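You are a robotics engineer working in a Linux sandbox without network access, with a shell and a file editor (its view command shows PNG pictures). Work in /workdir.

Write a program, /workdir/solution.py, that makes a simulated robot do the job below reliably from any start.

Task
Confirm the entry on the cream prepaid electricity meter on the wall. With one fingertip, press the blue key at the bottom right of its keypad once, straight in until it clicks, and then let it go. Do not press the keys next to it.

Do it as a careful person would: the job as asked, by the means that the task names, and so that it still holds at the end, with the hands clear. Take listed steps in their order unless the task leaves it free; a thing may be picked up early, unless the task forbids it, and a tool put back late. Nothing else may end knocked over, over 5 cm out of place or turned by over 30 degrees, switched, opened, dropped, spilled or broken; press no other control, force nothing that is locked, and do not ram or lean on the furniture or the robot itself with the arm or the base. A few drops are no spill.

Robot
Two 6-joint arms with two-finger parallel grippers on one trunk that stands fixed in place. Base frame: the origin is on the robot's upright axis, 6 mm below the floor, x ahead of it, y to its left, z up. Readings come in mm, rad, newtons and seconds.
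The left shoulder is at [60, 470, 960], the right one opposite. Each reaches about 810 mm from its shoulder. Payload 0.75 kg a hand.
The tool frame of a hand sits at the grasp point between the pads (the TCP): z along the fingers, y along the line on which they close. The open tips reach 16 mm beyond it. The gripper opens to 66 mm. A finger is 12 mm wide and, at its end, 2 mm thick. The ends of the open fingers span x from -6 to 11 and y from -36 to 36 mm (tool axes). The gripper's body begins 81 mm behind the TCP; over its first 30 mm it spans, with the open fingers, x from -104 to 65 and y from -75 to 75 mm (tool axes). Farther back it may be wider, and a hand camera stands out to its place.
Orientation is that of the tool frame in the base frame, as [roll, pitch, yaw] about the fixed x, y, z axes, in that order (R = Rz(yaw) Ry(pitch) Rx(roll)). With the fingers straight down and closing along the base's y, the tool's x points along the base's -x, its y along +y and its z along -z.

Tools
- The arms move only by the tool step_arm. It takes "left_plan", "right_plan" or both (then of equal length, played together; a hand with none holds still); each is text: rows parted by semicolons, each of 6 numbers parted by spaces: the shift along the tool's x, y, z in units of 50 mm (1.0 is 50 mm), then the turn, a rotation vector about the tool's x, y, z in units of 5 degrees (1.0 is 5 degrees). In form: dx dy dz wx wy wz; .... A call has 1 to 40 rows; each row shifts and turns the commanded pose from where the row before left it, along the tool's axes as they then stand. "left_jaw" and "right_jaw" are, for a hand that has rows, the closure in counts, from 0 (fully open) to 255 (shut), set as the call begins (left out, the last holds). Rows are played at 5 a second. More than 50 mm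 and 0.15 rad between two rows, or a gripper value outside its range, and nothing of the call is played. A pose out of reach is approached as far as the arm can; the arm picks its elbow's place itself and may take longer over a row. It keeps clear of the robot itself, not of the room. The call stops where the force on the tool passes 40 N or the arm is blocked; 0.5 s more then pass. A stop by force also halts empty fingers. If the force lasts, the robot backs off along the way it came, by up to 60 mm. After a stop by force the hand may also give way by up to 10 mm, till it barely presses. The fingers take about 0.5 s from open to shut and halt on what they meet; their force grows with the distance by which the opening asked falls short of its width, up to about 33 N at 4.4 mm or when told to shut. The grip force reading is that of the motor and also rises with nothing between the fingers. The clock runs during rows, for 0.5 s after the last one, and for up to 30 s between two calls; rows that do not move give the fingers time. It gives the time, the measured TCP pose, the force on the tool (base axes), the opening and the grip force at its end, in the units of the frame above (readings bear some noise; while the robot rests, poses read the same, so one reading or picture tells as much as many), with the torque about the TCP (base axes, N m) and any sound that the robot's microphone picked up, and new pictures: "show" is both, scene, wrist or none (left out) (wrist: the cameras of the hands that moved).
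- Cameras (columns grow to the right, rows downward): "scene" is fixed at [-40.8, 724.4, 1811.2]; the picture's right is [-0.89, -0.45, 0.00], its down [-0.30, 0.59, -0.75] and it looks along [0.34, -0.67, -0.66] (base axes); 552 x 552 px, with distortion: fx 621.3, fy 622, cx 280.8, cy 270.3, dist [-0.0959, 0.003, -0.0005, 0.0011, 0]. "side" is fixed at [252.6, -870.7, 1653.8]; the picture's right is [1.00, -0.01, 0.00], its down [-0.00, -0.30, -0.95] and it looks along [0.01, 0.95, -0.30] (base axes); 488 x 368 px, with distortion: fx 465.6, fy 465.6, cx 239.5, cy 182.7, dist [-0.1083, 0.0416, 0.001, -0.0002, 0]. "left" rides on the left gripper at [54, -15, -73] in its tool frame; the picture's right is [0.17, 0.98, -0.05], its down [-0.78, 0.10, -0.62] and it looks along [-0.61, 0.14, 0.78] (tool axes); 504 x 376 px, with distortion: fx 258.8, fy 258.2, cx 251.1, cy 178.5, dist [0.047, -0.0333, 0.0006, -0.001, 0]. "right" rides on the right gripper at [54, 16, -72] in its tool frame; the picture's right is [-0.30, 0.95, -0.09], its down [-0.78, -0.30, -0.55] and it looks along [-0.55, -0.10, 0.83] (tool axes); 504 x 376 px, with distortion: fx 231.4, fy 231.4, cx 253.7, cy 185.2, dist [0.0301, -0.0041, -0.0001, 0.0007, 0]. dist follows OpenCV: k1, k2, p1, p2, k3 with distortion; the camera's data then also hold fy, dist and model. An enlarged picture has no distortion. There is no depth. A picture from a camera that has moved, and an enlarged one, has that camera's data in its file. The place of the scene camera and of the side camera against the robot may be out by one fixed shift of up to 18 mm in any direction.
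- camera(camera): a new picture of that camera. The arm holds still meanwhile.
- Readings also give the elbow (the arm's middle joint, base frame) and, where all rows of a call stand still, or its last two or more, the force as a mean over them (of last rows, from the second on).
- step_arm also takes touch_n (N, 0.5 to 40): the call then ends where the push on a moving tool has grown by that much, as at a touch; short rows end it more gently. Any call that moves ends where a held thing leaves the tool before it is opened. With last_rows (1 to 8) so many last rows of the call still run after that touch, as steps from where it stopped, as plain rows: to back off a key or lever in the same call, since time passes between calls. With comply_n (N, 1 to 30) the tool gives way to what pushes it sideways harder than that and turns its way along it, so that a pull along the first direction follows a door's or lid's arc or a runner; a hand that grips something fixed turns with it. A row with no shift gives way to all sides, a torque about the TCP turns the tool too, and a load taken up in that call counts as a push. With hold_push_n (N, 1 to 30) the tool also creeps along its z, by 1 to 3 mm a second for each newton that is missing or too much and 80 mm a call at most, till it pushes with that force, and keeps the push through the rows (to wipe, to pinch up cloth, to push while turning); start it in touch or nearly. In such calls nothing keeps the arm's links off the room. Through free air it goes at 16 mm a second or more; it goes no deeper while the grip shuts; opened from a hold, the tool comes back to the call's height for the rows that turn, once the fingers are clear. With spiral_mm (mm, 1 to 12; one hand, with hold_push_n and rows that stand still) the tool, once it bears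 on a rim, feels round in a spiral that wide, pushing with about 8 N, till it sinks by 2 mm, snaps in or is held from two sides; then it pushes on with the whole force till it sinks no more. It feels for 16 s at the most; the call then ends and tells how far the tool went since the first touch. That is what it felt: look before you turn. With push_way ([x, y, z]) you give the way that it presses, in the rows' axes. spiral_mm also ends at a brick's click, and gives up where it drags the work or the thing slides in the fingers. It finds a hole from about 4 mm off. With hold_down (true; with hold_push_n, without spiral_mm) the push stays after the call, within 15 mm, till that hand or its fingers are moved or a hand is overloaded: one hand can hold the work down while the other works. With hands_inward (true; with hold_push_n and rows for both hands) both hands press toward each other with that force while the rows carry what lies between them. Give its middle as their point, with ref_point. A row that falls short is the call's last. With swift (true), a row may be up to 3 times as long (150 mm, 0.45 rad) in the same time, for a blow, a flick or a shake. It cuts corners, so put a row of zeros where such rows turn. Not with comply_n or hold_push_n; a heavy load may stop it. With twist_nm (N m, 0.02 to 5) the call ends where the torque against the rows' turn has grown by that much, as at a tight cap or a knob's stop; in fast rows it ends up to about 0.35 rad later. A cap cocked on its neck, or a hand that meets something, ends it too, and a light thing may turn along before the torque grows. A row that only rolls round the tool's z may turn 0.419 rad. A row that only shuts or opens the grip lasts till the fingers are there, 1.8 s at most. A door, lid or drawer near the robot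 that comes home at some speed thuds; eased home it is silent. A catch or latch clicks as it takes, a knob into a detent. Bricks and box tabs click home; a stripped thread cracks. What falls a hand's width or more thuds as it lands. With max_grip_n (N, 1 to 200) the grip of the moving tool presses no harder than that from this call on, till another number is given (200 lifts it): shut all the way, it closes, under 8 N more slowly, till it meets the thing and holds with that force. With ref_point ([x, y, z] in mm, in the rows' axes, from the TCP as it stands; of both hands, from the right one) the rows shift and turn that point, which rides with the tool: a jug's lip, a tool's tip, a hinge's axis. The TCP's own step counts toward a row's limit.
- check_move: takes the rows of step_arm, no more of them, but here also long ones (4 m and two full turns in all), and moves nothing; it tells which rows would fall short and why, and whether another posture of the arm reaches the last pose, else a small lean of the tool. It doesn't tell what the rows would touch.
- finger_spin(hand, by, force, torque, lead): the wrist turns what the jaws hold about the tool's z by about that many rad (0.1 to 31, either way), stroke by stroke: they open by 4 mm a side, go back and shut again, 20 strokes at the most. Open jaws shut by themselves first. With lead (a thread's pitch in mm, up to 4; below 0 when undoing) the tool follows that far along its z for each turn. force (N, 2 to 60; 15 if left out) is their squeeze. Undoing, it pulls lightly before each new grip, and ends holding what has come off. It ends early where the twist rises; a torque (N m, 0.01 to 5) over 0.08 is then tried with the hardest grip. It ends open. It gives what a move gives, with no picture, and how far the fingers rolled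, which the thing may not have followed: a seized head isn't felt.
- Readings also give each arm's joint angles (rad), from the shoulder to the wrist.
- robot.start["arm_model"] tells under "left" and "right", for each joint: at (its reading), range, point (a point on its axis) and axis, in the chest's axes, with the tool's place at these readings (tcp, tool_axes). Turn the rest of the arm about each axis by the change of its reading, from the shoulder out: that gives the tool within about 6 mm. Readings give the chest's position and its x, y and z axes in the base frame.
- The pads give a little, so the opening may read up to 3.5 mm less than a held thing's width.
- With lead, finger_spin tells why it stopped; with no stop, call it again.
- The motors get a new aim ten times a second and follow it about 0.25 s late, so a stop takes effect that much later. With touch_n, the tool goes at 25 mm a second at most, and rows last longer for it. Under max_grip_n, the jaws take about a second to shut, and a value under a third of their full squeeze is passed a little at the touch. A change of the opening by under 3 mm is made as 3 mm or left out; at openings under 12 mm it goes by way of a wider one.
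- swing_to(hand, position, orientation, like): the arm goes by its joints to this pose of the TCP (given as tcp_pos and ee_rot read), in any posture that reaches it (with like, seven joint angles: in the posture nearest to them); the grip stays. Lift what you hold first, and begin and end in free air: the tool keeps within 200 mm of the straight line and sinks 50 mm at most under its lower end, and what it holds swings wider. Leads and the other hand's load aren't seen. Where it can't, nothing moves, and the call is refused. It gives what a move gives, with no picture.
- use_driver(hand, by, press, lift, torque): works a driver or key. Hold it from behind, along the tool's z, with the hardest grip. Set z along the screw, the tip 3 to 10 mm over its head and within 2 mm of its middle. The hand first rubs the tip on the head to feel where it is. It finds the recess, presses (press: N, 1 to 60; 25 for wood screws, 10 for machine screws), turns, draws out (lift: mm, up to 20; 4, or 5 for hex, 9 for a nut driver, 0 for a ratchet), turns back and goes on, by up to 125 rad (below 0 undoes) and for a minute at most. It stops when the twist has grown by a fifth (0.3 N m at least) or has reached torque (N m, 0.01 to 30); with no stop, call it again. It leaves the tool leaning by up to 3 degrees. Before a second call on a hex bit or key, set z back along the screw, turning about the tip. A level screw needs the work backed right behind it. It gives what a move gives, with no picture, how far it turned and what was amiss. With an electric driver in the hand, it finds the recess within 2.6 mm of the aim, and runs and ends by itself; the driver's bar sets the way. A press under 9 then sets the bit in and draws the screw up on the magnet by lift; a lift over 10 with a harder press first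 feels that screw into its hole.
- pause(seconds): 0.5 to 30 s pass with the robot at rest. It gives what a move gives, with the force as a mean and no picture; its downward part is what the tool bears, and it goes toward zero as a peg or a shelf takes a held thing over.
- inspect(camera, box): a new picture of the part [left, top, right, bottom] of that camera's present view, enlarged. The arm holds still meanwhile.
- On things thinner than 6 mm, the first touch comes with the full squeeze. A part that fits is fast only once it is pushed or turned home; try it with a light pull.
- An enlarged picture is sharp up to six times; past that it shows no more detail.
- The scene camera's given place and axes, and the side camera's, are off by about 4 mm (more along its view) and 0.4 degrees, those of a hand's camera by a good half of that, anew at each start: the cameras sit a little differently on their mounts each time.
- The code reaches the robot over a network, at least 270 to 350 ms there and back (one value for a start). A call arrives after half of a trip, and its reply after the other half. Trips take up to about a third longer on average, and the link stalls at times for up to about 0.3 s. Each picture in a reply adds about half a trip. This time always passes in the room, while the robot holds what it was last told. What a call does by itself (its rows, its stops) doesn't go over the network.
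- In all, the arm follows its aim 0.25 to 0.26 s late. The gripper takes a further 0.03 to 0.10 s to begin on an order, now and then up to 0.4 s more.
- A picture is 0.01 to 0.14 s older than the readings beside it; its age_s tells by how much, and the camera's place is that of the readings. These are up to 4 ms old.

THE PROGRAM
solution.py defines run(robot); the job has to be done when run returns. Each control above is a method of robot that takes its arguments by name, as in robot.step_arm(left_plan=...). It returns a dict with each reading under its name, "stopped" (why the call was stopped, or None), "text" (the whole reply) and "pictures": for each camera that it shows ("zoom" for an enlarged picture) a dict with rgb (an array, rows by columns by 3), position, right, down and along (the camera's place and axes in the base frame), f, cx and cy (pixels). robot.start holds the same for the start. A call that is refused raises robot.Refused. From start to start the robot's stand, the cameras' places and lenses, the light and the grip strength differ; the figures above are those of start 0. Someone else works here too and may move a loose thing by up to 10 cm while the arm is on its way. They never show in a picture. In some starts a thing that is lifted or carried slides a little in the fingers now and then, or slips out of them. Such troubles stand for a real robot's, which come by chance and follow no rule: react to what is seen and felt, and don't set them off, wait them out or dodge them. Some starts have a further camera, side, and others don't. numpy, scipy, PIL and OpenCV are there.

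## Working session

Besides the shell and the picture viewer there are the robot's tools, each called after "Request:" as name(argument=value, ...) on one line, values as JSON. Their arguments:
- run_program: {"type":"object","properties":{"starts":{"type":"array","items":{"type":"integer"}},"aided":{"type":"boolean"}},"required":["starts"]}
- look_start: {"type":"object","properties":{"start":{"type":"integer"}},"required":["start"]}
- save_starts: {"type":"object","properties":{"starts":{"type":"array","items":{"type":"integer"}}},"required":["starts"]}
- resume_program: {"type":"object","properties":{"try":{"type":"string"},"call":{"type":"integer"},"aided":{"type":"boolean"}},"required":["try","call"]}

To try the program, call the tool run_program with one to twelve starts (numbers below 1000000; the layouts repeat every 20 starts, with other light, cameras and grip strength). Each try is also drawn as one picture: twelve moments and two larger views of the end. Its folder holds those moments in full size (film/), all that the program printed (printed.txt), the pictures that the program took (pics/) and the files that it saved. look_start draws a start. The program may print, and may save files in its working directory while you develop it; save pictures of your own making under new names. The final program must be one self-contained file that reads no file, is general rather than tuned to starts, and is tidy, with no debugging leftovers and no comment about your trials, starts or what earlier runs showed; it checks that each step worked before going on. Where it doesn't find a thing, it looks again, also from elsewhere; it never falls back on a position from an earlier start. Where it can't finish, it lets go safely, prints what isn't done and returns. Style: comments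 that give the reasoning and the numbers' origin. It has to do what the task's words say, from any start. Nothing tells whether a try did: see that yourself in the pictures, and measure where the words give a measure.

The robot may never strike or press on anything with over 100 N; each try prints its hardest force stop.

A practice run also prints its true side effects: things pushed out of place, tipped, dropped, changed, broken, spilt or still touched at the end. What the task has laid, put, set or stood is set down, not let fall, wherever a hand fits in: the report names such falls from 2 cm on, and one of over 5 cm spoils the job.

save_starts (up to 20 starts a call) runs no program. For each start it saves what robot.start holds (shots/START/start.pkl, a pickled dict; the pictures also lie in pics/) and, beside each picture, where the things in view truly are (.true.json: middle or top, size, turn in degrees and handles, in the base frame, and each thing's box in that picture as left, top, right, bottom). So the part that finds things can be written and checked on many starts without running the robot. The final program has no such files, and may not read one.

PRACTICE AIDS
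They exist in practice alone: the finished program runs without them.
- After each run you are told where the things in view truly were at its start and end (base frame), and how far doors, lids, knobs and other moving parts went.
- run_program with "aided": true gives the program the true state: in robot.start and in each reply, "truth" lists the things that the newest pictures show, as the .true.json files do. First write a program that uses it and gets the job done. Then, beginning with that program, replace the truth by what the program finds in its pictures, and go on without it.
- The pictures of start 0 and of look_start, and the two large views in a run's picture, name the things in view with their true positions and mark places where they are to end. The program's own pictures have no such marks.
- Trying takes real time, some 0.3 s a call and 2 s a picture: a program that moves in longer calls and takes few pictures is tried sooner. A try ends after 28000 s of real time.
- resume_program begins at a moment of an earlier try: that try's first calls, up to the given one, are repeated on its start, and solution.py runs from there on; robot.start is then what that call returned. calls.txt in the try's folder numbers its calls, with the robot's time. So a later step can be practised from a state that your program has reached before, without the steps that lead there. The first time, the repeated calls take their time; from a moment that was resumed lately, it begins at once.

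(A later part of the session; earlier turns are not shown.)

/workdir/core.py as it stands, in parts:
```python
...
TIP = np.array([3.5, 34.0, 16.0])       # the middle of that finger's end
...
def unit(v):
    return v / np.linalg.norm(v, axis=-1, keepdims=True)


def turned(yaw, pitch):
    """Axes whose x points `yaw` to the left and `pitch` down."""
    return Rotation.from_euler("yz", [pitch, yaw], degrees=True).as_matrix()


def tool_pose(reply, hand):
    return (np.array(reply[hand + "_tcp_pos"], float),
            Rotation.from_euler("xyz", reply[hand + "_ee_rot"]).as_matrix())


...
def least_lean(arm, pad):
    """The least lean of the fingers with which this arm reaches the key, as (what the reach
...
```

Request:
run_program(starts=[210,228,247,274,309,335])

```text
start 210: the program ran to its end; ended at 27 s after 11 calls; force stops 0; side effects: none; picture: runs/010_start210/film.png
truly, at the start (base frame, mm): meter key enter middle [543.0, 11.0, 1224.0], slid to -0.0 (shut 0.0, open 3.0); meter key 0 middle [545.0, 38.0, 1224.0], slid to -0.0 (shut 0.0, open 3.0); meter key 9 middle [543.0, 11.0, 1252.0], slid to -0.0 (shut 0.0, open 3.0); sink light switch middle [559.0, -487.0, 1122.0], turned to 16.0 degrees (shut 0.0, open 16.0); room light switch middle [557.0, -517.0, 1122.0], turned to 16.0 degrees (shut 0.0, open 16.0); store light switch middle [554.0, -547.0, 1122.0], turned to 16.0 degrees (shut 0.0, open 16.0); geyser switch middle [543.0, -327.0, 1119.0], turned to 0.0 degrees (shut 0.0, open 16.0); breaker board cover middle [499.0, -321.0, 1346.0], turned to 0.0 degrees (shut 0.0, open 110.0); geyser thermostat dial middle [539.0, -269.0, 1124.0], turned to 60.0 degrees (shut 0.0, open 180.0)
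truly, at the end (base frame, mm): meter key enter middle [543.0, 11.0, 1224.0], slid to -0.0 (shut 0.0, open 3.0); meter key 0 middle [545.0, 38.0, 1224.0], slid to -0.0 (shut 0.0, open 3.0); meter key 9 middle [543.0, 11.0, 1252.0], slid to -0.0 (shut 0.0, open 3.0); sink light switch middle [559.0, -487.0, 1122.0], turned to 16.0 degrees (shut 0.0, open 16.0); room light switch middle [557.0, -517.0, 1122.0], turned to 16.0 degrees (shut 0.0, open 16.0); store light switch middle [554.0, -547.0, 1122.0], turned to 16.0 degrees (shut 0.0, open 16.0); meter supply lever middle [533.0, -31.0, 1249.0], turned to 50.0 degrees (shut 0.0, open 50.0); geyser switch middle [543.0, -327.0, 1119.0], turned to 0.0 degrees (shut 0.0, open 16.0); meter key 6 middle [543.0, 11.0, 1280.0], slid to -0.0 (shut 0.0, open 3.0); meter key 8 middle [545.0, 38.0, 1252.0], slid to -0.0 (shut 0.0, open 3.0); meter key 5 middle [545.0, 38.0, 1280.0], slid to -0.0 (shut 0.0, open 3.0); meter key 3 middle [543.0, 11.0, 1308.0], slid to -0.0 (shut 0.0, open 3.0); meter key back middle [548.0, 66.0, 1224.0], slid to -0.0 (shut 0.0, open 3.0); meter key 7 middle [548.0, 66.0, 1252.0], slid to -0.0 (shut 0.0, open 3.0); meter key 2 middle [545.0, 38.0, 1308.0], slid to -0.0 (shut 0.0, open 3.0); breaker board cover middle [499.0, -321.0, 1346.0], turned to 0.0 degrees (shut 0.0, open 110.0)
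truly, parts that move: meter key enter slides from 0 (shut) to 3 (open) mm: -0 at the start, -0 to 3 on the way, -0 at the end; meter key 0 slides from 0 (shut) to 3 (open) mm: -0 at the start, -0 to -0 on the way, -0 at the end; meter key 9 slides from 0 (shut) to 3 (open) mm: -0 at the start, -0 to -0 on the way, -0 at the end; sink light switch turns from 0 (shut) to 16 (open) degrees: 16 at the start, 16 to 16 on the way, 16 at the end; room light switch turns from 0 (shut) to 16 (open) degrees: 16 at the start, 16 to 16 on the way, 16 at the end; store light switch turns from 0 (shut) to 16 (open) degrees: 16 at the start, 16 to 16 on the way, 16 at the end; geyser switch turns from 0 (shut) to 16 (open) degrees: 0 at the start, 0 to 0 on the way, 0 at the end; breaker board cover turns from 0 (shut) to 110 (open) degrees: 0 at the start, 0 to 0 on the way, 0 at the end
left 0 (-11, -5) right 38 (-4, -12) left 0 (-11, -6) tip [-5.   0.7 -0.1] idle [-19.4 -65.7  -1.3] mount 7 [-3.   0.2 -0.3] [0.5 0.7 0.6]
maxF 29 ['click']
Done: the blue key was pressed until it clicked, and let go.

start 228: the program ran to its end; ended at 36 s after 14 calls; force stops 0; side effects: none; picture: runs/010_start228/film.png
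truly, at the start (base frame, mm): meter key enter middle [532.0, -17.0, 1217.0], slid to -0.0 (shut 0.0, open 3.0); meter key 0 middle [531.0, 11.0, 1217.0], slid to -0.0 (shut 0.0, open 3.0); meter key 9 middle [532.0, -17.0, 1245.0], slid to -0.0 (shut 0.0, open 3.0); geyser switch middle [576.0, -351.0, 1112.0], turned to 0.0 degrees (shut 0.0, open 16.0); breaker board cover middle [533.0, -351.0, 1339.0], turned to 0.0 degrees (shut 0.0, open 110.0); sink light switch middle [614.0, -508.0, 1114.0], turned to 16.0 degrees (shut 0.0, open 16.0); geyser thermostat dial middle [565.0, -294.0, 1116.0], turned to 60.0 degrees (shut 0.0, open 180.0); room light switch middle [615.0, -538.0, 1114.0], turned to 16.0 degrees (shut 0.0, open 16.0); store light switch middle [616.0, -568.0, 1114.0], turned to 16.0 degrees (shut 0.0, open 16.0); rice dispenser knob middle [723.0, 372.0, 1111.0], turned to 0.0 degrees (shut 0.0, open 180.0)
truly, at the end (base frame, mm): meter key enter middle [532.0, -17.0, 1217.0], slid to -0.0 (shut 0.0, open 3.0); meter key 0 middle [531.0, 11.0, 1217.0], slid to -0.0 (shut 0.0, open 3.0); meter key 9 middle [532.0, -17.0, 1245.0], slid to -0.0 (shut 0.0, open 3.0); meter supply lever middle [528.0, -59.0, 1241.0], turned to 50.0 degrees (shut 0.0, open 50.0); meter key 8 middle [531.0, 11.0, 1245.0], slid to -0.0 (shut 0.0, open 3.0); meter key 6 middle [532.0, -17.0, 1273.0], slid to -0.0 (shut 0.0, open 3.0); meter key back middle [530.0, 39.0, 1217.0], slid to -0.0 (shut 0.0, open 3.0); meter key 5 middle [531.0, 11.0, 1273.0], slid to -0.0 (shut 0.0, open 3.0); meter key 7 middle [530.0, 39.0, 1245.0], slid to -0.0 (shut 0.0, open 3.0); meter key 3 middle [532.0, -17.0, 1301.0], slid to -0.0 (shut 0.0, open 3.0); meter key 4 middle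 [530.0, 39.0, 1273.0], slid to -0.0 (shut 0.0, open 3.0); meter key 2 middle [531.0, 11.0, 1301.0], slid to -0.0 (shut 0.0, open 3.0); meter key 1 middle [530.0, 39.0, 1301.0], slid to -0.0 (shut 0.0, open 3.0); geyser thermostat dial middle [565.0, -294.0, 1116.0], turned to 60.0 degrees (shut 0.0, open 180.0); breaker board cover middle [533.0, -351.0, 1339.0], turned to 0.0 degrees (shut 0.0, open 110.0)
truly, parts that move: meter key enter slides from 0 (shut) to 3 (open) mm: -0 at the start, -0 to 3 on the way, -0 at the end; meter key 0 slides from 0 (shut) to 3 (open) mm: -0 at the start, -0 to -0 on the way, -0 at the end; meter key 9 slides from 0 (shut) to 3 (open) mm: -0 at the start, -0 to -0 on the way, -0 at the end; geyser switch turns from 0 (shut) to 16 (open) degrees: 0 at the start, 0 to 0 on the way, 0 at the end; breaker board cover turns from 0 (shut) to 110 (open) degrees: 0 at the start, 0 to 0 on the way, 0 at the end; sink light switch turns from 0 (shut) to 16 (open) degrees: 16 at the start, 16 to 16 on the way, 16 at the end; geyser thermostat dial turns from 0 (shut) to 180 (open) degrees: 60 at the start, 60 to 60 on the way, 60 at the end; room light switch turns from 0 (shut) to 16 (open) degrees: 16 at the start, 16 to 16 on the way, 16 at the end
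left 4 (-20, -12) right 0 (-4, 0) right 0 (-4, 0) tip [-6.  -0.2 -0.5] idle [-11.5 -68.    0.6] mount 6 [-0.4 -0.6  1.7] [0.6 0.7 0.6]
maxF 33 ['click']
Done: the blue key was pressed until it clicked, and let go.

start 247: the program ran to its end; ended at 26 s after 11 calls; force stops 0; side effects: none; picture: runs/010_start247/film.png
truly, at the start (base frame, mm): meter key enter middle [499.0, -3.0, 1223.0], slid to -0.0 (shut 0.0, open 3.0); meter key 0 middle [501.0, 25.0, 1223.0], slid to -0.0 (shut 0.0, open 3.0); meter key 9 middle [499.0, -3.0, 1251.0], slid to -0.0 (shut 0.0, open 3.0); sink light switch middle [533.0, -500.0, 1120.0], turned to 16.0 degrees (shut 0.0, open 16.0); room light switch middle [531.0, -530.0, 1120.0], turned to 16.0 degrees (shut 0.0, open 16.0); store light switch middle [529.0, -560.0, 1120.0], turned to 16.0 degrees (shut 0.0, open 16.0); geyser switch middle [511.0, -341.0, 1117.0], turned to 0.0 degrees (shut 0.0, open 16.0); geyser thermostat dial middle [505.0, -283.0, 1122.0], turned to 60.0 degrees (shut 0.0, open 180.0); breaker board cover middle [467.0, -336.0, 1345.0], turned to 0.0 degrees (shut 0.0, open 110.0); rice dispenser knob middle [726.0, 365.0, 1117.0], turned to 0.0 degrees (shut 0.0, open 180.0); 25 unit token slip middle [382.0, -411.0, 720.0], its own corners [[340.0, -367.0, 719.0], [325.0, -435.0, 719.0], [423.0, -456.0, 719.0], [438.0, -388.0, 719.0]], 100% lying open
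truly, at the end (base frame, mm): meter key enter middle [499.0, -3.0, 1223.0], slid to -0.0 (shut 0.0, open 3.0); meter key 0 middle [501.0, 25.0, 1223.0], slid to -0.0 (shut 0.0, open 3.0); meter key 9 middle [499.0, -3.0, 1251.0], slid to -0.0 (shut 0.0, open 3.0); sink light switch middle [533.0, -500.0, 1120.0], turned to 16.0 degrees (shut 0.0, open 16.0); room light switch middle [531.0, -530.0, 1120.0], turned to 16.0 degrees (shut 0.0, open 16.0); store light switch middle [529.0, -560.0, 1120.0], turned to 16.0 degrees (shut 0.0, open 16.0); geyser switch middle [511.0, -341.0, 1117.0], turned to 0.0 degrees (shut 0.0, open 16.0); meter supply lever middle [491.0, -45.0, 1247.0], turned to 50.0 degrees (shut 0.0, open 50.0); meter key 6 middle [499.0, -3.0, 1279.0], slid to -0.0 (shut 0.0, open 3.0); meter key 8 middle [501.0, 25.0, 1251.0], slid to -0.0 (shut 0.0, open 3.0); meter key 5 middle [501.0, 25.0, 1279.0], slid to -0.0 (shut 0.0, open 3.0); meter key back middle [502.0, 53.0, 1223.0], slid to -0.0 (shut 0.0, open 3.0); meter key 3 middle [499.0, -3.0, 1307.0], slid to -0.0 (shut 0.0, open 3.0); meter key 7 middle [502.0, 53.0, 1251.0], slid to -0.0 (shut 0.0, open 3.0); geyser thermostat dial middle [505.0, -283.0, 1122.0], turned to 60.0 degrees (shut 0.0, open 180.0); meter key 2 middle [501.0, 25.0, 1307.0], slid to -0.0 (shut 0.0, open 3.0)
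truly, parts that move: meter key enter slides from 0 (shut) to 3 (open) mm: -0 at the start, -0 to 3 on the way, -0 at the end; meter key 0 slides from 0 (shut) to 3 (open) mm: -0 at the start, -0 to -0 on the way, -0 at the end; meter key 9 slides from 0 (shut) to 3 (open) mm: -0 at the start, -0 to -0 on the way, -0 at the end; sink light switch turns from 0 (shut) to 16 (open) degrees: 16 at the start, 16 to 16 on the way, 16 at the end; room light switch turns from 0 (shut) to 16 (open) degrees: 16 at the start, 16 to 16 on the way, 16 at the end; store light switch turns from 0 (shut) to 16 (open) degrees: 16 at the start, 16 to 16 on the way, 16 at the end; geyser switch turns from 0 (shut) to 16 (open) degrees: 0 at the start, 0 to 0 on the way, 0 at the end; geyser thermostat dial turns from 0 (shut) to 180 (open) degrees: 60 at the start, 60 to 60 on the way, 60 at the end
left 0 (-7, -2) right 9 (-4, -12) left 0 (-10, -4) tip [-5.4 -0.1  0.6] idle [-16.8 -67.2  -1.1] mount 6 [ 0.2 -0.5 -4.9] [0.4 0.8 1. ]
maxF 31 ['click']
Done: the blue key was pressed until it clicked, and let go.

start 274: the program ran to its end; ended at 35 s after 14 calls; force stops 0; side effects: none; picture: runs/010_start274/film.png
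truly, at the start (base frame, mm): meter key enter middle [531.0, -1.0, 1231.0], slid to -0.0 (shut 0.0, open 3.0); meter key 0 middle [529.0, 27.0, 1231.0], slid to -0.0 (shut 0.0, open 3.0); meter key 9 middle [531.0, -1.0, 1259.0], slid to -0.0 (shut 0.0, open 3.0); geyser switch middle [582.0, -334.0, 1126.0], turned to 0.0 degrees (shut 0.0, open 16.0); geyser thermostat dial middle [570.0, -278.0, 1130.0], turned to 60.0 degrees (shut 0.0, open 180.0); breaker board cover middle [539.0, -335.0, 1353.0], turned to 0.0 degrees (shut 0.0, open 110.0); rice dispenser knob middle [712.0, 392.0, 1125.0], turned to 0.0 degrees (shut 0.0, open 180.0)
truly, at the end (base frame, mm): meter key enter middle [531.0, -1.0, 1231.0], slid to -0.0 (shut 0.0, open 3.0); meter key 0 middle [529.0, 27.0, 1231.0], slid to -0.0 (shut 0.0, open 3.0); meter key 9 middle [531.0, -1.0, 1259.0], slid to -0.0 (shut 0.0, open 3.0); meter supply lever middle [527.0, -43.0, 1255.0], turned to 50.0 degrees (shut 0.0, open 50.0); meter key 8 middle [529.0, 27.0, 1259.0], slid to -0.0 (shut 0.0, open 3.0); meter key back middle [527.0, 55.0, 1231.0], slid to -0.0 (shut 0.0, open 3.0); meter key 6 middle [531.0, -1.0, 1287.0], slid to -0.0 (shut 0.0, open 3.0); meter key 7 middle [527.0, 55.0, 1259.0], slid to -0.0 (shut 0.0, open 3.0); meter key 5 middle [529.0, 27.0, 1287.0], slid to -0.0 (shut 0.0, open 3.0); meter key 4 middle [527.0, 55.0, 1287.0], slid to -0.0 (shut 0.0, open 3.0); meter key 3 middle [531.0, -1.0, 1315.0], slid to -0.0 (shut 0.0, open 3.0); meter key 2 middle [529.0, 27.0, 1315.0], slid to -0.0 (shut 0.0, open 3.0); meter key 1 middle [527.0, 55.0, 1315.0], slid to -0.0 (shut 0.0, open 3.0); geyser thermostat dial middle [570.0, -278.0, 1130.0], turned to 60.0 degrees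 (shut 0.0, open 180.0); breaker board cover middle [539.0, -335.0, 1353.0], turned to 0.0 degrees (shut 0.0, open 110.0); geyser switch middle [582.0, -334.0, 1126.0], turned to 0.0 degrees (shut 0.0, open 16.0)
truly, parts that move: meter key enter slides from 0 (shut) to 3 (open) mm: -0 at the start, -0 to 3 on the way, -0 at the end; meter key 0 slides from 0 (shut) to 3 (open) mm: -0 at the start, -0 to -0 on the way, -0 at the end; meter key 9 slides from 0 (shut) to 3 (open) mm: -0 at the start, -0 to -0 on the way, -0 at the end; geyser switch turns from 0 (shut) to 16 (open) degrees: 0 at the start, 0 to 0 on the way, 0 at the end; geyser thermostat dial turns from 0 (shut) to 180 (open) degrees: 60 at the start, 60 to 60 on the way, 60 at the end; breaker board cover turns from 0 (shut) to 110 (open) degrees: 0 at the start, 0 to 0 on the way, 0 at the end; rice dispenser knob turns from 0 (shut) to 180 (open) degrees: 0 at the start, 0 to 0 on the way, 0 at the end; meter key back slides from 0 (shut) to 3 (open) mm: -0 at the start, -0 to -0 on the way, -0 at the end
left 12 (-20, -12) right 0 (-4, 0) right 0 (-4, -11) tip [-5.8  1.3 -0.9] idle [-10.5 -66.5  -1.8] mount 4 [-4.1 -0.2  1. ] [0.4 0.4 0.4]
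maxF 37 ['click']
Done: the blue key was pressed until it clicked, and let go.

start 309: the program ran to its end; ended at 25 s after 11 calls; force stops 0; side effects: none; picture: runs/010_start309/film.png
truly, at the start (base frame, mm): meter key enter middle [465.0, 45.0, 1223.0], slid to -0.0 (shut 0.0, open 3.0); meter key 0 middle [466.0, 73.0, 1223.0], slid to -0.0 (shut 0.0, open 3.0); meter key 9 middle [465.0, 45.0, 1251.0], slid to -0.0 (shut 0.0, open 3.0); room light switch middle [511.0, -480.0, 1121.0], turned to 16.0 degrees (shut 0.0, open 16.0); sink light switch middle [512.0, -450.0, 1121.0], turned to 16.0 degrees (shut 0.0, open 16.0); store light switch middle [510.0, -510.0, 1121.0], turned to 16.0 degrees (shut 0.0, open 16.0); geyser switch middle [485.0, -291.0, 1118.0], turned to 0.0 degrees (shut 0.0, open 16.0); breaker board cover middle [442.0, -288.0, 1345.0], turned to 0.0 degrees (shut 0.0, open 110.0); geyser thermostat dial middle [478.0, -234.0, 1122.0], turned to 60.0 degrees (shut 0.0, open 180.0); rice dispenser knob middle [682.0, 420.0, 1117.0], turned to 0.0 degrees (shut 0.0, open 180.0); meter key back middle [467.0, 101.0, 1223.0], slid to -0.0 (shut 0.0, open 3.0); meter key 7 middle [467.0, 101.0, 1251.0], slid to -0.0 (shut 0.0, open 3.0); meter key 4 middle [467.0, 101.0, 1279.0], slid to -0.0 (shut 0.0, open 3.0); meter key 1 middle [467.0, 101.0, 1307.0], slid to -0.0 (shut 0.0, open 3.0); meter key 8 middle [466.0, 73.0, 1251.0], slid to -0.0 (shut 0.0, open 3.0); meter key 5 middle [466.0, 73.0, 1279.0], slid to -0.0 (shut 0.0, open 3.0)
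truly, at the end (base frame, mm): meter key enter middle [465.0, 45.0, 1223.0], slid to -0.0 (shut 0.0, open 3.0); meter key 0 middle [466.0, 73.0, 1223.0], slid to -0.0 (shut 0.0, open 3.0); meter key 9 middle [465.0, 45.0, 1251.0], slid to -0.0 (shut 0.0, open 3.0); meter supply lever middle [458.0, 4.0, 1248.0], turned to 50.0 degrees (shut 0.0, open 50.0); room light switch middle [511.0, -480.0, 1121.0], turned to 16.0 degrees (shut 0.0, open 16.0); sink light switch middle [512.0, -450.0, 1121.0], turned to 16.0 degrees (shut 0.0, open 16.0); store light switch middle [510.0, -510.0, 1121.0], turned to 16.0 degrees (shut 0.0, open 16.0); meter key 6 middle [465.0, 45.0, 1279.0], slid to -0.0 (shut 0.0, open 3.0); meter key 8 middle [466.0, 73.0, 1251.0], slid to -0.0 (shut 0.0, open 3.0); meter key 5 middle [466.0, 73.0, 1279.0], slid to -0.0 (shut 0.0, open 3.0); meter key back middle [467.0, 101.0, 1223.0], slid to -0.0 (shut 0.0, open 3.0); meter key 3 middle [465.0, 45.0, 1307.0], slid to -0.0 (shut 0.0, open 3.0); meter key 7 middle [467.0, 101.0, 1251.0], slid to -0.0 (shut 0.0, open 3.0); meter key 2 middle [466.0, 73.0, 1307.0], slid to -0.0 (shut 0.0, open 3.0); meter key 4 middle [467.0, 101.0, 1279.0], slid to -0.0 (shut 0.0, open 3.0); meter key 1 middle [467.0, 101.0, 1307.0], slid to -0.0 (shut 0.0, open 3.0)
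truly, parts that move: meter key enter slides from 0 (shut) to 3 (open) mm: -0 at the start, -0 to 3 on the way, -0 at the end; meter key 0 slides from 0 (shut) to 3 (open) mm: -0 at the start, -0 to -0 on the way, -0 at the end; meter key 9 slides from 0 (shut) to 3 (open) mm: -0 at the start, -0 to -0 on the way, -0 at the end; room light switch turns from 0 (shut) to 16 (open) degrees: 16 at the start, 16 to 16 on the way, 16 at the end; sink light switch turns from 0 (shut) to 16 (open) degrees: 16 at the start, 16 to 16 on the way, 16 at the end; store light switch turns from 0 (shut) to 16 (open) degrees: 16 at the start, 16 to 16 on the way, 16 at the end; geyser switch turns from 0 (shut) to 16 (open) degrees: 0 at the start, 0 to 0 on the way, 0 at the end; breaker board cover turns from 0 (shut) to 110 (open) degrees: 0 at the start, 0 to 0 on the way, 0 at the end
left 0 (-4, 0) right 23 (-4, -12) left 0 (-4, 0) tip [-5.4  1.  -1. ] idle [-10.5 -66.8  -2.4] mount 6 [ 2.5  1.5 -0.6] [0.3 0.5 0.3]
maxF 28 ['click']
Done: the blue key was pressed until it clicked, and let go.

start 335: the program ran to its end; ended at 34 s after 14 calls; force stops 0; side effects: none; picture: runs/010_start335/film.png
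truly, at the start (base frame, mm): meter key enter middle [483.0, -52.0, 1218.0], slid to -0.0 (shut 0.0, open 3.0); meter key 0 middle [486.0, -24.0, 1218.0], slid to -0.0 (shut 0.0, open 3.0); meter key 9 middle [483.0, -52.0, 1246.0], slid to -0.0 (shut 0.0, open 3.0); geyser switch middle [484.0, -389.0, 1112.0], turned to 0.0 degrees (shut 0.0, open 16.0); sink light switch middle [501.0, -549.0, 1115.0], turned to 16.0 degrees (shut 0.0, open 16.0); geyser thermostat dial middle [480.0, -332.0, 1117.0], turned to 60.0 degrees (shut 0.0, open 180.0); room light switch middle [499.0, -579.0, 1115.0], turned to 16.0 degrees (shut 0.0, open 16.0); store light switch middle [496.0, -609.0, 1115.0], turned to 16.0 degrees (shut 0.0, open 16.0); breaker board cover middle [441.0, -384.0, 1340.0], turned to 0.0 degrees (shut 0.0, open 110.0); meter supply lever middle [473.0, -93.0, 1242.0], turned to 50.0 degrees (shut 0.0, open 50.0); 25 unit token slip middle [353.0, -456.0, 714.0], its own corners [[313.0, -410.0, 714.0], [296.0, -478.0, 714.0], [393.0, -502.0, 714.0], [410.0, -434.0, 714.0]], 100% lying open
truly, at the end (base frame, mm): meter key enter middle [483.0, -52.0, 1218.0], slid to -0.0 (shut 0.0, open 3.0); meter key 0 middle [486.0, -24.0, 1218.0], slid to -0.0 (shut 0.0, open 3.0); meter key 9 middle [483.0, -52.0, 1246.0], slid to -0.0 (shut 0.0, open 3.0); meter supply lever middle [473.0, -93.0, 1242.0], turned to 50.0 degrees (shut 0.0, open 50.0); meter key 8 middle [486.0, -24.0, 1246.0], slid to -0.0 (shut 0.0, open 3.0); meter key 6 middle [483.0, -52.0, 1274.0], slid to -0.0 (shut 0.0, open 3.0); meter key 5 middle [486.0, -24.0, 1274.0], slid to -0.0 (shut 0.0, open 3.0); meter key back middle [488.0, 4.0, 1218.0], slid to -0.0 (shut 0.0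, open 3.0); meter key 7 middle [488.0, 4.0, 1246.0], slid to -0.0 (shut 0.0, open 3.0); meter key 3 middle [483.0, -52.0, 1302.0], slid to -0.0 (shut 0.0, open 3.0); meter key 4 middle [488.0, 4.0, 1274.0], slid to -0.0 (shut 0.0, open 3.0); meter key 2 middle [486.0, -24.0, 1302.0], slid to -0.0 (shut 0.0, open 3.0); meter key 1 middle [488.0, 4.0, 1302.0], slid to -0.0 (shut 0.0, open 3.0); geyser thermostat dial middle [480.0, -332.0, 1117.0], turned to 60.0 degrees (shut 0.0, open 180.0); breaker board cover middle [441.0, -384.0, 1340.0], turned to 0.0 degrees (shut 0.0, open 110.0); geyser switch middle [484.0, -389.0, 1112.0], turned to 0.0 degrees (shut 0.0, open 16.0)
truly, parts that move: meter key enter slides from 0 (shut) to 3 (open) mm: -0 at the start, -0 to 3 on the way, -0 at the end; meter key 0 slides from 0 (shut) to 3 (open) mm: -0 at the start, -0 to -0 on the way, -0 at the end; meter key 9 slides from 0 (shut) to 3 (open) mm: -0 at the start, -0 to -0 on the way, -0 at the end; geyser switch turns from 0 (shut) to 16 (open) degrees: 0 at the start, 0 to 0 on the way, 0 at the end; sink light switch turns from 0 (shut) to 16 (open) degrees: 16 at the start, 16 to 16 on the way, 16 at the end; geyser thermostat dial turns from 0 (shut) to 180 (open) degrees: 60 at the start, 60 to 60 on the way, 60 at the end; room light switch turns from 0 (shut) to 16 (open) degrees: 16 at the start, 16 to 16 on the way, 16 at the end; store light switch turns from 0 (shut) to 16 (open) degrees: 16 at the start, 16 to 16 on the way, 16 at the end
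left 5 (-20, -12) right 0 (-4, 0) right 0 (-4, 0) tip [-5.3  0.1 -0.9] idle [-11.2 -67.6  -0.7] mount 4 [-0.8  0.7 -0.3] [0.5 0.4 0.5]
maxF 26 ['click']
Done: the blue key was pressed until it clicked, and let go.
```

```bash
cd /workdir && cat > choice.py <<'EOF'
import json,glob,pickle,numpy as np
from core import *
class P:
    def __init__(s,p,yaw): s.p=p;s.W=turned(yaw,0)
    def wall(s): return s.W
    def in_base(s,k): return s.p
class A: pass
st=pickle.load(open('shots/0/start.pkl','rb'))
arms=[]
for h in('left','right'):
    a=A();a.hand=h;a.shoulder=np.add(st['chest position'],st['arm_model'][h]['point'][1]);arms.append(a)
for s in range(20):
    T={}
    for f in glob.glob(f'shots/{s}/**/*.true.json',recursive=True):
        t=json.load(open(f));t=t if isinstance(t,list) else t.get('things',t)
        for x in t: T[x['name']]=x
    key=[k for k in T['meter key enter'] if 'middle' in k][0]
    e=np.array(T['meter key enter'][key],float);g=np.array(T['geyser switch'][key],float)
    yaw=np.degrees(np.arctan2(g[0]-e[0],e[1]-g[1]))-5.0
    tr=[least_lean(a,P(e,yaw)) for a in arms]
    ch=set()
    for dy in(-20,20):
        for dyaw in (0,np.sign(dy)*3):
            ch.add(int(np.argmin([(lambda r:r[0]*100+r[1])(least_lean(a,P(e+[0,dy,0],yaw+dyaw))) for a in arms])))
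    print(s,e,round(yaw,1),[(arms[i].hand,round(tr[i][0]),tr[i][2:]) for i in ch])
EOF
python choice.py
```

```text
Traceback (most recent call last):
  File "/workdir/choice.py", line 17, in <module>
    key=[k for k in T['meter key enter'] if 'middle' in k][0]
        ~~~~~~~~~~~~~~~~~~~~~~~~~~~~~~~~~~~~~~~~~~~~~~~~~~^^^
IndexError: list index out of range
```

```bash
cd /workdir && f=$(find shots/0 -name '*scene*.true.json' | head -1); head -c 600 $f
```

```text
{"time_s": 0.0, "things": [{"name": "meter key enter", "centre": [454.0, 69.0, 1232.0], "handles": [[451.0, 69.0, 1232.0]], "moves": "slides", "axis": [1.0, 0.08, 0.0], "now": -0.0, "shut_open": [0.0, 3.0], "box": [186, 194, 195, 210]}, {"name": "meter key 0", "centre": [452.0, 97.0, 1232.0], "handles": [[449.0, 97.0, 1232.0]], "moves": "slides", "axis": [1.0, 0.08, 0.0], "now": -0.0, "shut_open": [0.0, 3.0], "box": [177, 203, 186, 220]}, {"name": "meter key 9", "centre": [454.0, 69.0, 1260.0], "handles": [[451.0, 69.0, 1260.0]], "moves": "slides", "axis": [1.0, 0.08, 0.0], "now": -0.0, "shut_
```

```bash
cd /workdir && python - <<'EOF'
s=open('choice.py').read()
a=s.index("    key=[k");b=s.index("    tr=")
s=s[:a]+"    k=T['meter key enter'];e=np.array(k['handles'][0]);yaw=np.degrees(np.arctan2(k['axis'][1],k['axis'][0]))\n"+s[b:]
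open('choice.py','w').write(s)
EOF
python choice.py
```

```text
0 [ 451.   69. 1232.] 4.6 [('left', 0, (-4, 0))]
1 [ 451.   -2. 1225.] -5.1 [('left', 0, (-4, -3)), ('right', 0, (-4, -2))]
2 [ 491.   23. 1233.] 1.1 [('left', 0, (-8, -5)), ('right', 2, (-4, -12))]
3 [ 449.   27. 1222.] -1.1 [('left', 0, (-4, 0)), ('right', 0, (-4, -8))]
4 [ 482.  -24. 1231.] -3.4 [('right', 0, (-4, 0))]
5 [ 450.  -27. 1233.] -4.6 [('right', 0, (-4, 0))]
6 [ 497.  -33. 1232.] -5.8 [('right', 0, (-4, 0))]
7 [ 497.   -3. 1223.] -3.4 [('left', 0, (-10, -5)), ('right', 0, (-4, -7))]
8 [ 530.  -17. 1217.] 2.3 [('right', 0, (-4, 0))]
9 [ 463.   46. 1223.] -1.7 [('left', 0, (-4, 0))]
10 [ 540.   11. 1224.] -5.1 [('left', 0, (-11, -5))]
11 [ 450.   80. 1222.] 6.9 [('left', 0, (-4, 0))]
12 [ 482.   27. 1226.] -3.4 [('left', 0, (-4, 0))]
13 [ 434.   66. 1227.] 1.1 [('left', 0, (-4, 0))]
14 [ 5.280e+02 -1.000e+00  1.231e+03] 3.4 [('left', 0, (-20, -9)), ('right', 0, (-4, -6))]
15 [ 481.  -52. 1218.] -5.1 [('right', 0, (-4, 0))]
16 [ 454.  -26. 1221.] -2.3 [('right', 0, (-4, 0))]
17 [ 501.  -25. 1232.] -4.0 [('right', 0, (-4, -1))]
18 [ 473.    0. 1232.] -2.3 [('left', 0, (-9, -4)), ('right', 0, (-4, -3))]
19 [ 468.  -27. 1230.] -3.4 [('right', 0, (-4, 0))]
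```

```bash
cd /workdir && cut -c1-150 runs/010_start274/calls.txt | tail -n 5; cat > solution.py <<'EOF'
import numpy as np
def run(robot):
    p0=np.array(robot.start['right_tcp_pos'])
    for i in range(9):
        r=robot.step_arm(right_plan="-0.0076 -0.003 -0.039 0 0 0")
        print(2*(i+1),(np.array(r['right_tcp_pos'])-p0).round(1),r['right_contact_force'],r.get('heard',''))
EOF
```

```text
10 25.8 s step_arm
11 27.9 s step_arm
12 30.1 s step_arm
13 32.5 s step_arm
14 35.1 s step_arm
```

Request:
resume_program(try="010_start274", call=12)

```text
start 274: the program ran to its end; ended at 40 s after 9 calls; force stops 0; side effects: the hand isn't clear of meter key enter; picture: runs/011_start274/film.png
truly, at the start (base frame, mm): meter key enter middle [531.0, -1.0, 1231.0], slid to -0.0 (shut 0.0, open 3.0); meter key 0 middle [529.0, 27.0, 1231.0], slid to -0.0 (shut 0.0, open 3.0); meter key 9 middle [531.0, -1.0, 1259.0], slid to -0.0 (shut 0.0, open 3.0); geyser switch middle [582.0, -334.0, 1126.0], turned to 0.0 degrees (shut 0.0, open 16.0); geyser thermostat dial middle [570.0, -278.0, 1130.0], turned to 60.0 degrees (shut 0.0, open 180.0); breaker board cover middle [539.0, -335.0, 1353.0], turned to 0.0 degrees (shut 0.0, open 110.0); rice dispenser knob middle [712.0, 392.0, 1125.0], turned to 0.0 degrees (shut 0.0, open 180.0)
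truly, at the end (base frame, mm): meter key enter middle [531.0, -1.0, 1231.0], slid to -0.0 (shut 0.0, open 3.0); meter key 0 middle [529.0, 27.0, 1231.0], slid to -0.0 (shut 0.0, open 3.0); meter key 9 middle [531.0, -1.0, 1259.0], slid to -0.0 (shut 0.0, open 3.0); meter supply lever middle [527.0, -43.0, 1255.0], turned to 50.0 degrees (shut 0.0, open 50.0); meter key 8 middle [529.0, 27.0, 1259.0], slid to -0.0 (shut 0.0, open 3.0); meter key 6 middle [531.0, -1.0, 1287.0], slid to -0.0 (shut 0.0, open 3.0); meter key back middle [527.0, 55.0, 1231.0], slid to -0.0 (shut 0.0, open 3.0); meter key 5 middle [529.0, 27.0, 1287.0], slid to -0.0 (shut 0.0, open 3.0); meter key 7 middle [527.0, 55.0, 1259.0], slid to -0.0 (shut 0.0, open 3.0); meter key 3 middle [531.0, -1.0, 1315.0], slid to -0.0 (shut 0.0, open 3.0); meter key 4 middle [527.0, 55.0, 1287.0], slid to -0.0 (shut 0.0, open 3.0); meter key 2 middle [529.0, 27.0, 1315.0], slid to -0.0 (shut 0.0, open 3.0); meter key 1 middle [527.0, 55.0, 1315.0], slid to -0.0 (shut 0.0, open 3.0); geyser thermostat dial middle [570.0, -278.0, 1130.0], turned to 60.0 degrees (shut 0.0, open 180.0); geyser switch middle [582.0, -334.0, 1126.0], turned to 0.0 degrees (shut 0.0, open 16.0); breaker board cover middle [539.0, -335.0, 1353.0], turned to 0.0 degrees (shut 0.0, open 110.0)
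truly, parts that move: meter key enter slides from 0 (shut) to 3 (open) mm: -0 at the start, -0 to 3 on the way, -0 at the end; meter key 0 slides from 0 (shut) to 3 (open) mm: -0 at the start, -0 to -0 on the way, -0 at the end; meter key 9 slides from 0 (shut) to 3 (open) mm: -0 at the start, -0 to -0 on the way, -0 at the end; geyser switch turns from 0 (shut) to 16 (open) degrees: 0 at the start, 0 to 0 on the way, 0 at the end; geyser thermostat dial turns from 0 (shut) to 180 (open) degrees: 60 at the start, 60 to 60 on the way, 60 at the end; breaker board cover turns from 0 (shut) to 110 (open) degrees: 0 at the start, 0 to 0 on the way, 0 at the end; rice dispenser knob turns from 0 (shut) to 180 (open) degrees: 0 at the start, 0 to 0 on the way, 0 at the end; meter key back slides from 0 (shut) to 3 (open) mm: -0 at the start, -0 to -0 on the way, -0 at the end
2 [-0.1  0.1 -0.1] [-3.9, 3.5, 3.8] 
4 [-0.7  0.7 -0.9] [3.6, 10.8, 6.4] 
6 [-1.1  1.3 -2.8] [4.6, 10.8, 5.4] 
8 [-1.8  2.5 -6.2] [5.7, 8.6, 4.0] 
10 [-2.7  2.6 -9.5] [7.8, 14.2, 5.7] 
12 [ -2.7   2.4 -14.8] [9.4, 16.6, 4.2] 
14 [ -2.7   2.5 -17.4] [10.8, 17.9, 4.3] 
16 [ -4.2   3.5 -20.4] [12.5, 21.3, 3.7] 
18 [ -6.3   4.  -23.5] [13.9, 22.6, 3.4]
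```

```bash
cd /workdir && cut -c1-150 runs/010_start210/calls.txt | tail -n 4; cat core.py > solution.py; cat >> solution.py <<'EOF'

def run(robot):
    hand=max(('left','right'),key=lambda h:robot.start[h+'_tcp_pos'][0]);side=1 if hand=='left' else -1
    p0,R=tool_pose(robot.start,hand);t0=p0+R@TIP
    rad=p0-R[:,2]*200-[60,470*side,1000]
    way=unit(np.cross([0,0,-side],rad));print(way)
    d=way@R*2/50
    for i in range(9):
        r=robot.step_arm(**{hand+'_plan':"%f %f %f 0 0 0"%tuple(d)})
        p,R1=tool_pose(r,hand)
        print(2*(i+1),(p+R1@TIP-t0).round(1),r[hand+'_contact_force'],r.get('heard',''))
EOF
```

```text
8 19.8 s step_arm
9 22.0 s step_arm
10 24.6 s step_arm
11 27.2 s step_arm
```

Request:
resume_program(try="010_start274", call=12)

```text
start 274: the program ran to its end; ended at 40 s after 9 calls; force stops 0; side effects: the hand isn't clear of meter key enter; picture: runs/012_start274/film.png
truly, at the start (base frame, mm): meter key enter middle [531.0, -1.0, 1231.0], slid to -0.0 (shut 0.0, open 3.0); meter key 0 middle [529.0, 27.0, 1231.0], slid to -0.0 (shut 0.0, open 3.0); meter key 9 middle [531.0, -1.0, 1259.0], slid to -0.0 (shut 0.0, open 3.0); geyser switch middle [582.0, -334.0, 1126.0], turned to 0.0 degrees (shut 0.0, open 16.0); geyser thermostat dial middle [570.0, -278.0, 1130.0], turned to 60.0 degrees (shut 0.0, open 180.0); breaker board cover middle [539.0, -335.0, 1353.0], turned to 0.0 degrees (shut 0.0, open 110.0); rice dispenser knob middle [712.0, 392.0, 1125.0], turned to 0.0 degrees (shut 0.0, open 180.0)
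truly, at the end (base frame, mm): meter key enter middle [531.0, -1.0, 1231.0], slid to -0.0 (shut 0.0, open 3.0); meter key 0 middle [529.0, 27.0, 1231.0], slid to -0.0 (shut 0.0, open 3.0); meter key 9 middle [531.0, -1.0, 1259.0], slid to -0.0 (shut 0.0, open 3.0); meter supply lever middle [527.0, -43.0, 1255.0], turned to 50.0 degrees (shut 0.0, open 50.0); meter key 8 middle [529.0, 27.0, 1259.0], slid to -0.0 (shut 0.0, open 3.0); meter key 6 middle [531.0, -1.0, 1287.0], slid to -0.0 (shut 0.0, open 3.0); meter key 5 middle [529.0, 27.0, 1287.0], slid to -0.0 (shut 0.0, open 3.0); meter key back middle [527.0, 55.0, 1231.0], slid to -0.0 (shut 0.0, open 3.0); meter key 7 middle [527.0, 55.0, 1259.0], slid to -0.0 (shut 0.0, open 3.0); meter key 3 middle [531.0, -1.0, 1315.0], slid to -0.0 (shut 0.0, open 3.0); meter key 4 middle [527.0, 55.0, 1287.0], slid to -0.0 (shut 0.0, open 3.0); meter key 2 middle [529.0, 27.0, 1315.0], slid to -0.0 (shut 0.0, open 3.0); meter key 1 middle [527.0, 55.0, 1315.0], slid to -0.0 (shut 0.0, open 3.0); geyser thermostat dial middle [570.0, -278.0, 1130.0], turned to 60.0 degrees (shut 0.0, open 180.0); breaker board cover middle [539.0, -335.0, 1353.0], turned to 0.0 degrees (shut 0.0, open 110.0); geyser switch middle [582.0, -334.0, 1126.0], turned to 0.0 degrees (shut 0.0, open 16.0)
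truly, parts that move: meter key enter slides from 0 (shut) to 3 (open) mm: -0 at the start, -0 to 3 on the way, -0 at the end; meter key 0 slides from 0 (shut) to 3 (open) mm: -0 at the start, -0 to -0 on the way, -0 at the end; meter key 9 slides from 0 (shut) to 3 (open) mm: -0 at the start, -0 to -0 on the way, -0 at the end; geyser switch turns from 0 (shut) to 16 (open) degrees: 0 at the start, 0 to 0 on the way, 0 at the end; geyser thermostat dial turns from 0 (shut) to 180 (open) degrees: 60 at the start, 60 to 60 on the way, 60 at the end; breaker board cover turns from 0 (shut) to 110 (open) degrees: 0 at the start, 0 to 0 on the way, 0 at the end; rice dispenser knob turns from 0 (shut) to 180 (open) degrees: 0 at the start, 0 to 0 on the way, 0 at the end; meter supply lever turns from 0 (shut) to 50 (open) degrees: 50 at the start, 50 to 50 on the way, 50 at the end
[-0.87495072  0.48421197  0.        ]
2 [-0.1  0.1  0. ] [-8.5, -6.7, 1.0] 
4 [-0.8  0.5  0.2] [-9.4, -13.6, -3.8] 
6 [-1.8  1.3  0.1] [-9.3, -18.2, -4.6] 
8 [-2.3  1.7  0.1] [-6.6, -12.6, -1.6] 
10 [-4.2  2.9 -0. ] [-7.8, -16.3, -3.3] 
12 [-4.4  2.8  0. ] [-2.6, -6.1, 1.0] 
14 [-5.7  3.6 -0.2] [-3.6, -8.4, 0.5] 
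16 [-7.2  4.3 -0. ] [-3.7, -9.5, -0.3] 
18 [-9.9  5.9  0.1] [2.8, 1.0, 4.6]
```

Request:
resume_program(try="010_start210", call=9)

```text
start 210: the program ran to its end; ended at 32 s after 9 calls; force stops 0; side effects: the hand isn't clear of meter key enter; picture: runs/013_start210/film.png
truly, at the start (base frame, mm): meter key enter middle [543.0, 11.0, 1224.0], slid to -0.0 (shut 0.0, open 3.0); meter key 0 middle [545.0, 38.0, 1224.0], slid to -0.0 (shut 0.0, open 3.0); meter key 9 middle [543.0, 11.0, 1252.0], slid to -0.0 (shut 0.0, open 3.0); sink light switch middle [559.0, -487.0, 1122.0], turned to 16.0 degrees (shut 0.0, open 16.0); room light switch middle [557.0, -517.0, 1122.0], turned to 16.0 degrees (shut 0.0, open 16.0); store light switch middle [554.0, -547.0, 1122.0], turned to 16.0 degrees (shut 0.0, open 16.0); geyser switch middle [543.0, -327.0, 1119.0], turned to 0.0 degrees (shut 0.0, open 16.0); breaker board cover middle [499.0, -321.0, 1346.0], turned to 0.0 degrees (shut 0.0, open 110.0); geyser thermostat dial middle [539.0, -269.0, 1124.0], turned to 60.0 degrees (shut 0.0, open 180.0)
truly, at the end (base frame, mm): meter key enter middle [543.0, 11.0, 1224.0], slid to -0.0 (shut 0.0, open 3.0); meter key 0 middle [545.0, 38.0, 1224.0], slid to -0.0 (shut 0.0, open 3.0); meter key 9 middle [543.0, 11.0, 1252.0], slid to -0.0 (shut 0.0, open 3.0); meter supply lever middle [533.0, -31.0, 1249.0], turned to 50.0 degrees (shut 0.0, open 50.0); meter key 6 middle [543.0, 11.0, 1280.0], slid to -0.0 (shut 0.0, open 3.0); meter key 8 middle [545.0, 38.0, 1252.0], slid to -0.0 (shut 0.0, open 3.0); meter key 5 middle [545.0, 38.0, 1280.0], slid to -0.0 (shut 0.0, open 3.0); meter key 3 middle [543.0, 11.0, 1308.0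], slid to -0.0 (shut 0.0, open 3.0); meter key back middle [548.0, 66.0, 1224.0], slid to -0.0 (shut 0.0, open 3.0); meter key 7 middle [548.0, 66.0, 1252.0], slid to -0.0 (shut 0.0, open 3.0); meter key 2 middle [545.0, 38.0, 1308.0], slid to -0.0 (shut 0.0, open 3.0); meter key 4 middle [548.0, 66.0, 1280.0], slid to -0.0 (shut 0.0, open 3.0); meter key 1 middle [548.0, 66.0, 1308.0], slid to -0.0 (shut 0.0, open 3.0); sink light switch middle [559.0, -487.0, 1122.0], turned to 16.0 degrees (shut 0.0, open 16.0); room light switch middle [557.0, -517.0, 1122.0], turned to 16.0 degrees (shut 0.0, open 16.0); geyser thermostat dial middle [539.0, -269.0, 1124.0], turned to 60.0 degrees (shut 0.0, open 180.0)
truly, parts that move: meter key enter slides from 0 (shut) to 3 (open) mm: -0 at the start, -0 to 3 on the way, -0 at the end; meter key 0 slides from 0 (shut) to 3 (open) mm: -0 at the start, -0 to -0 on the way, -0 at the end; meter key 9 slides from 0 (shut) to 3 (open) mm: -0 at the start, -0 to -0 on the way, -0 at the end; sink light switch turns from 0 (shut) to 16 (open) degrees: 16 at the start, 16 to 16 on the way, 16 at the end; room light switch turns from 0 (shut) to 16 (open) degrees: 16 at the start, 16 to 16 on the way, 16 at the end; store light switch turns from 0 (shut) to 16 (open) degrees: 16 at the start, 16 to 16 on the way, 16 at the end; geyser switch turns from 0 (shut) to 16 (open) degrees: 0 at the start, 0 to 0 on the way, 0 at the end; breaker board cover turns from 0 (shut) to 110 (open) degrees: 0 at the start, 0 to 0 on the way, 0 at the end
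[-0.84600781 -0.53317051 -0.        ]
2 [ 0.1  0.  -0. ] [-17.4, 24.5, -8.5] 
4 [-0.7 -0.8  0. ] [-13.8, 20.7, -6.0] 
6 [-2.2 -1.9  0. ] [-13.4, 21.5, -6.3] 
8 [-3.5 -2.9 -0.1] [-13.6, 21.2, -6.9] 
10 [-4.7 -4.2 -0.5] [-10.8, 19.7, -6.2] 
12 [-5.7 -5.4 -0.4] [-11.8, 22.2, -6.9] 
14 [-7.  -6.7 -0.3] [-7.7, 14.2, -2.6] 
16 [-9.1 -7.6 -0. ] [-3.4, 7.4, -0.6] 
18 [-10.5  -8.5  -0.4] [-2.5, 8.9, 0.5]
```

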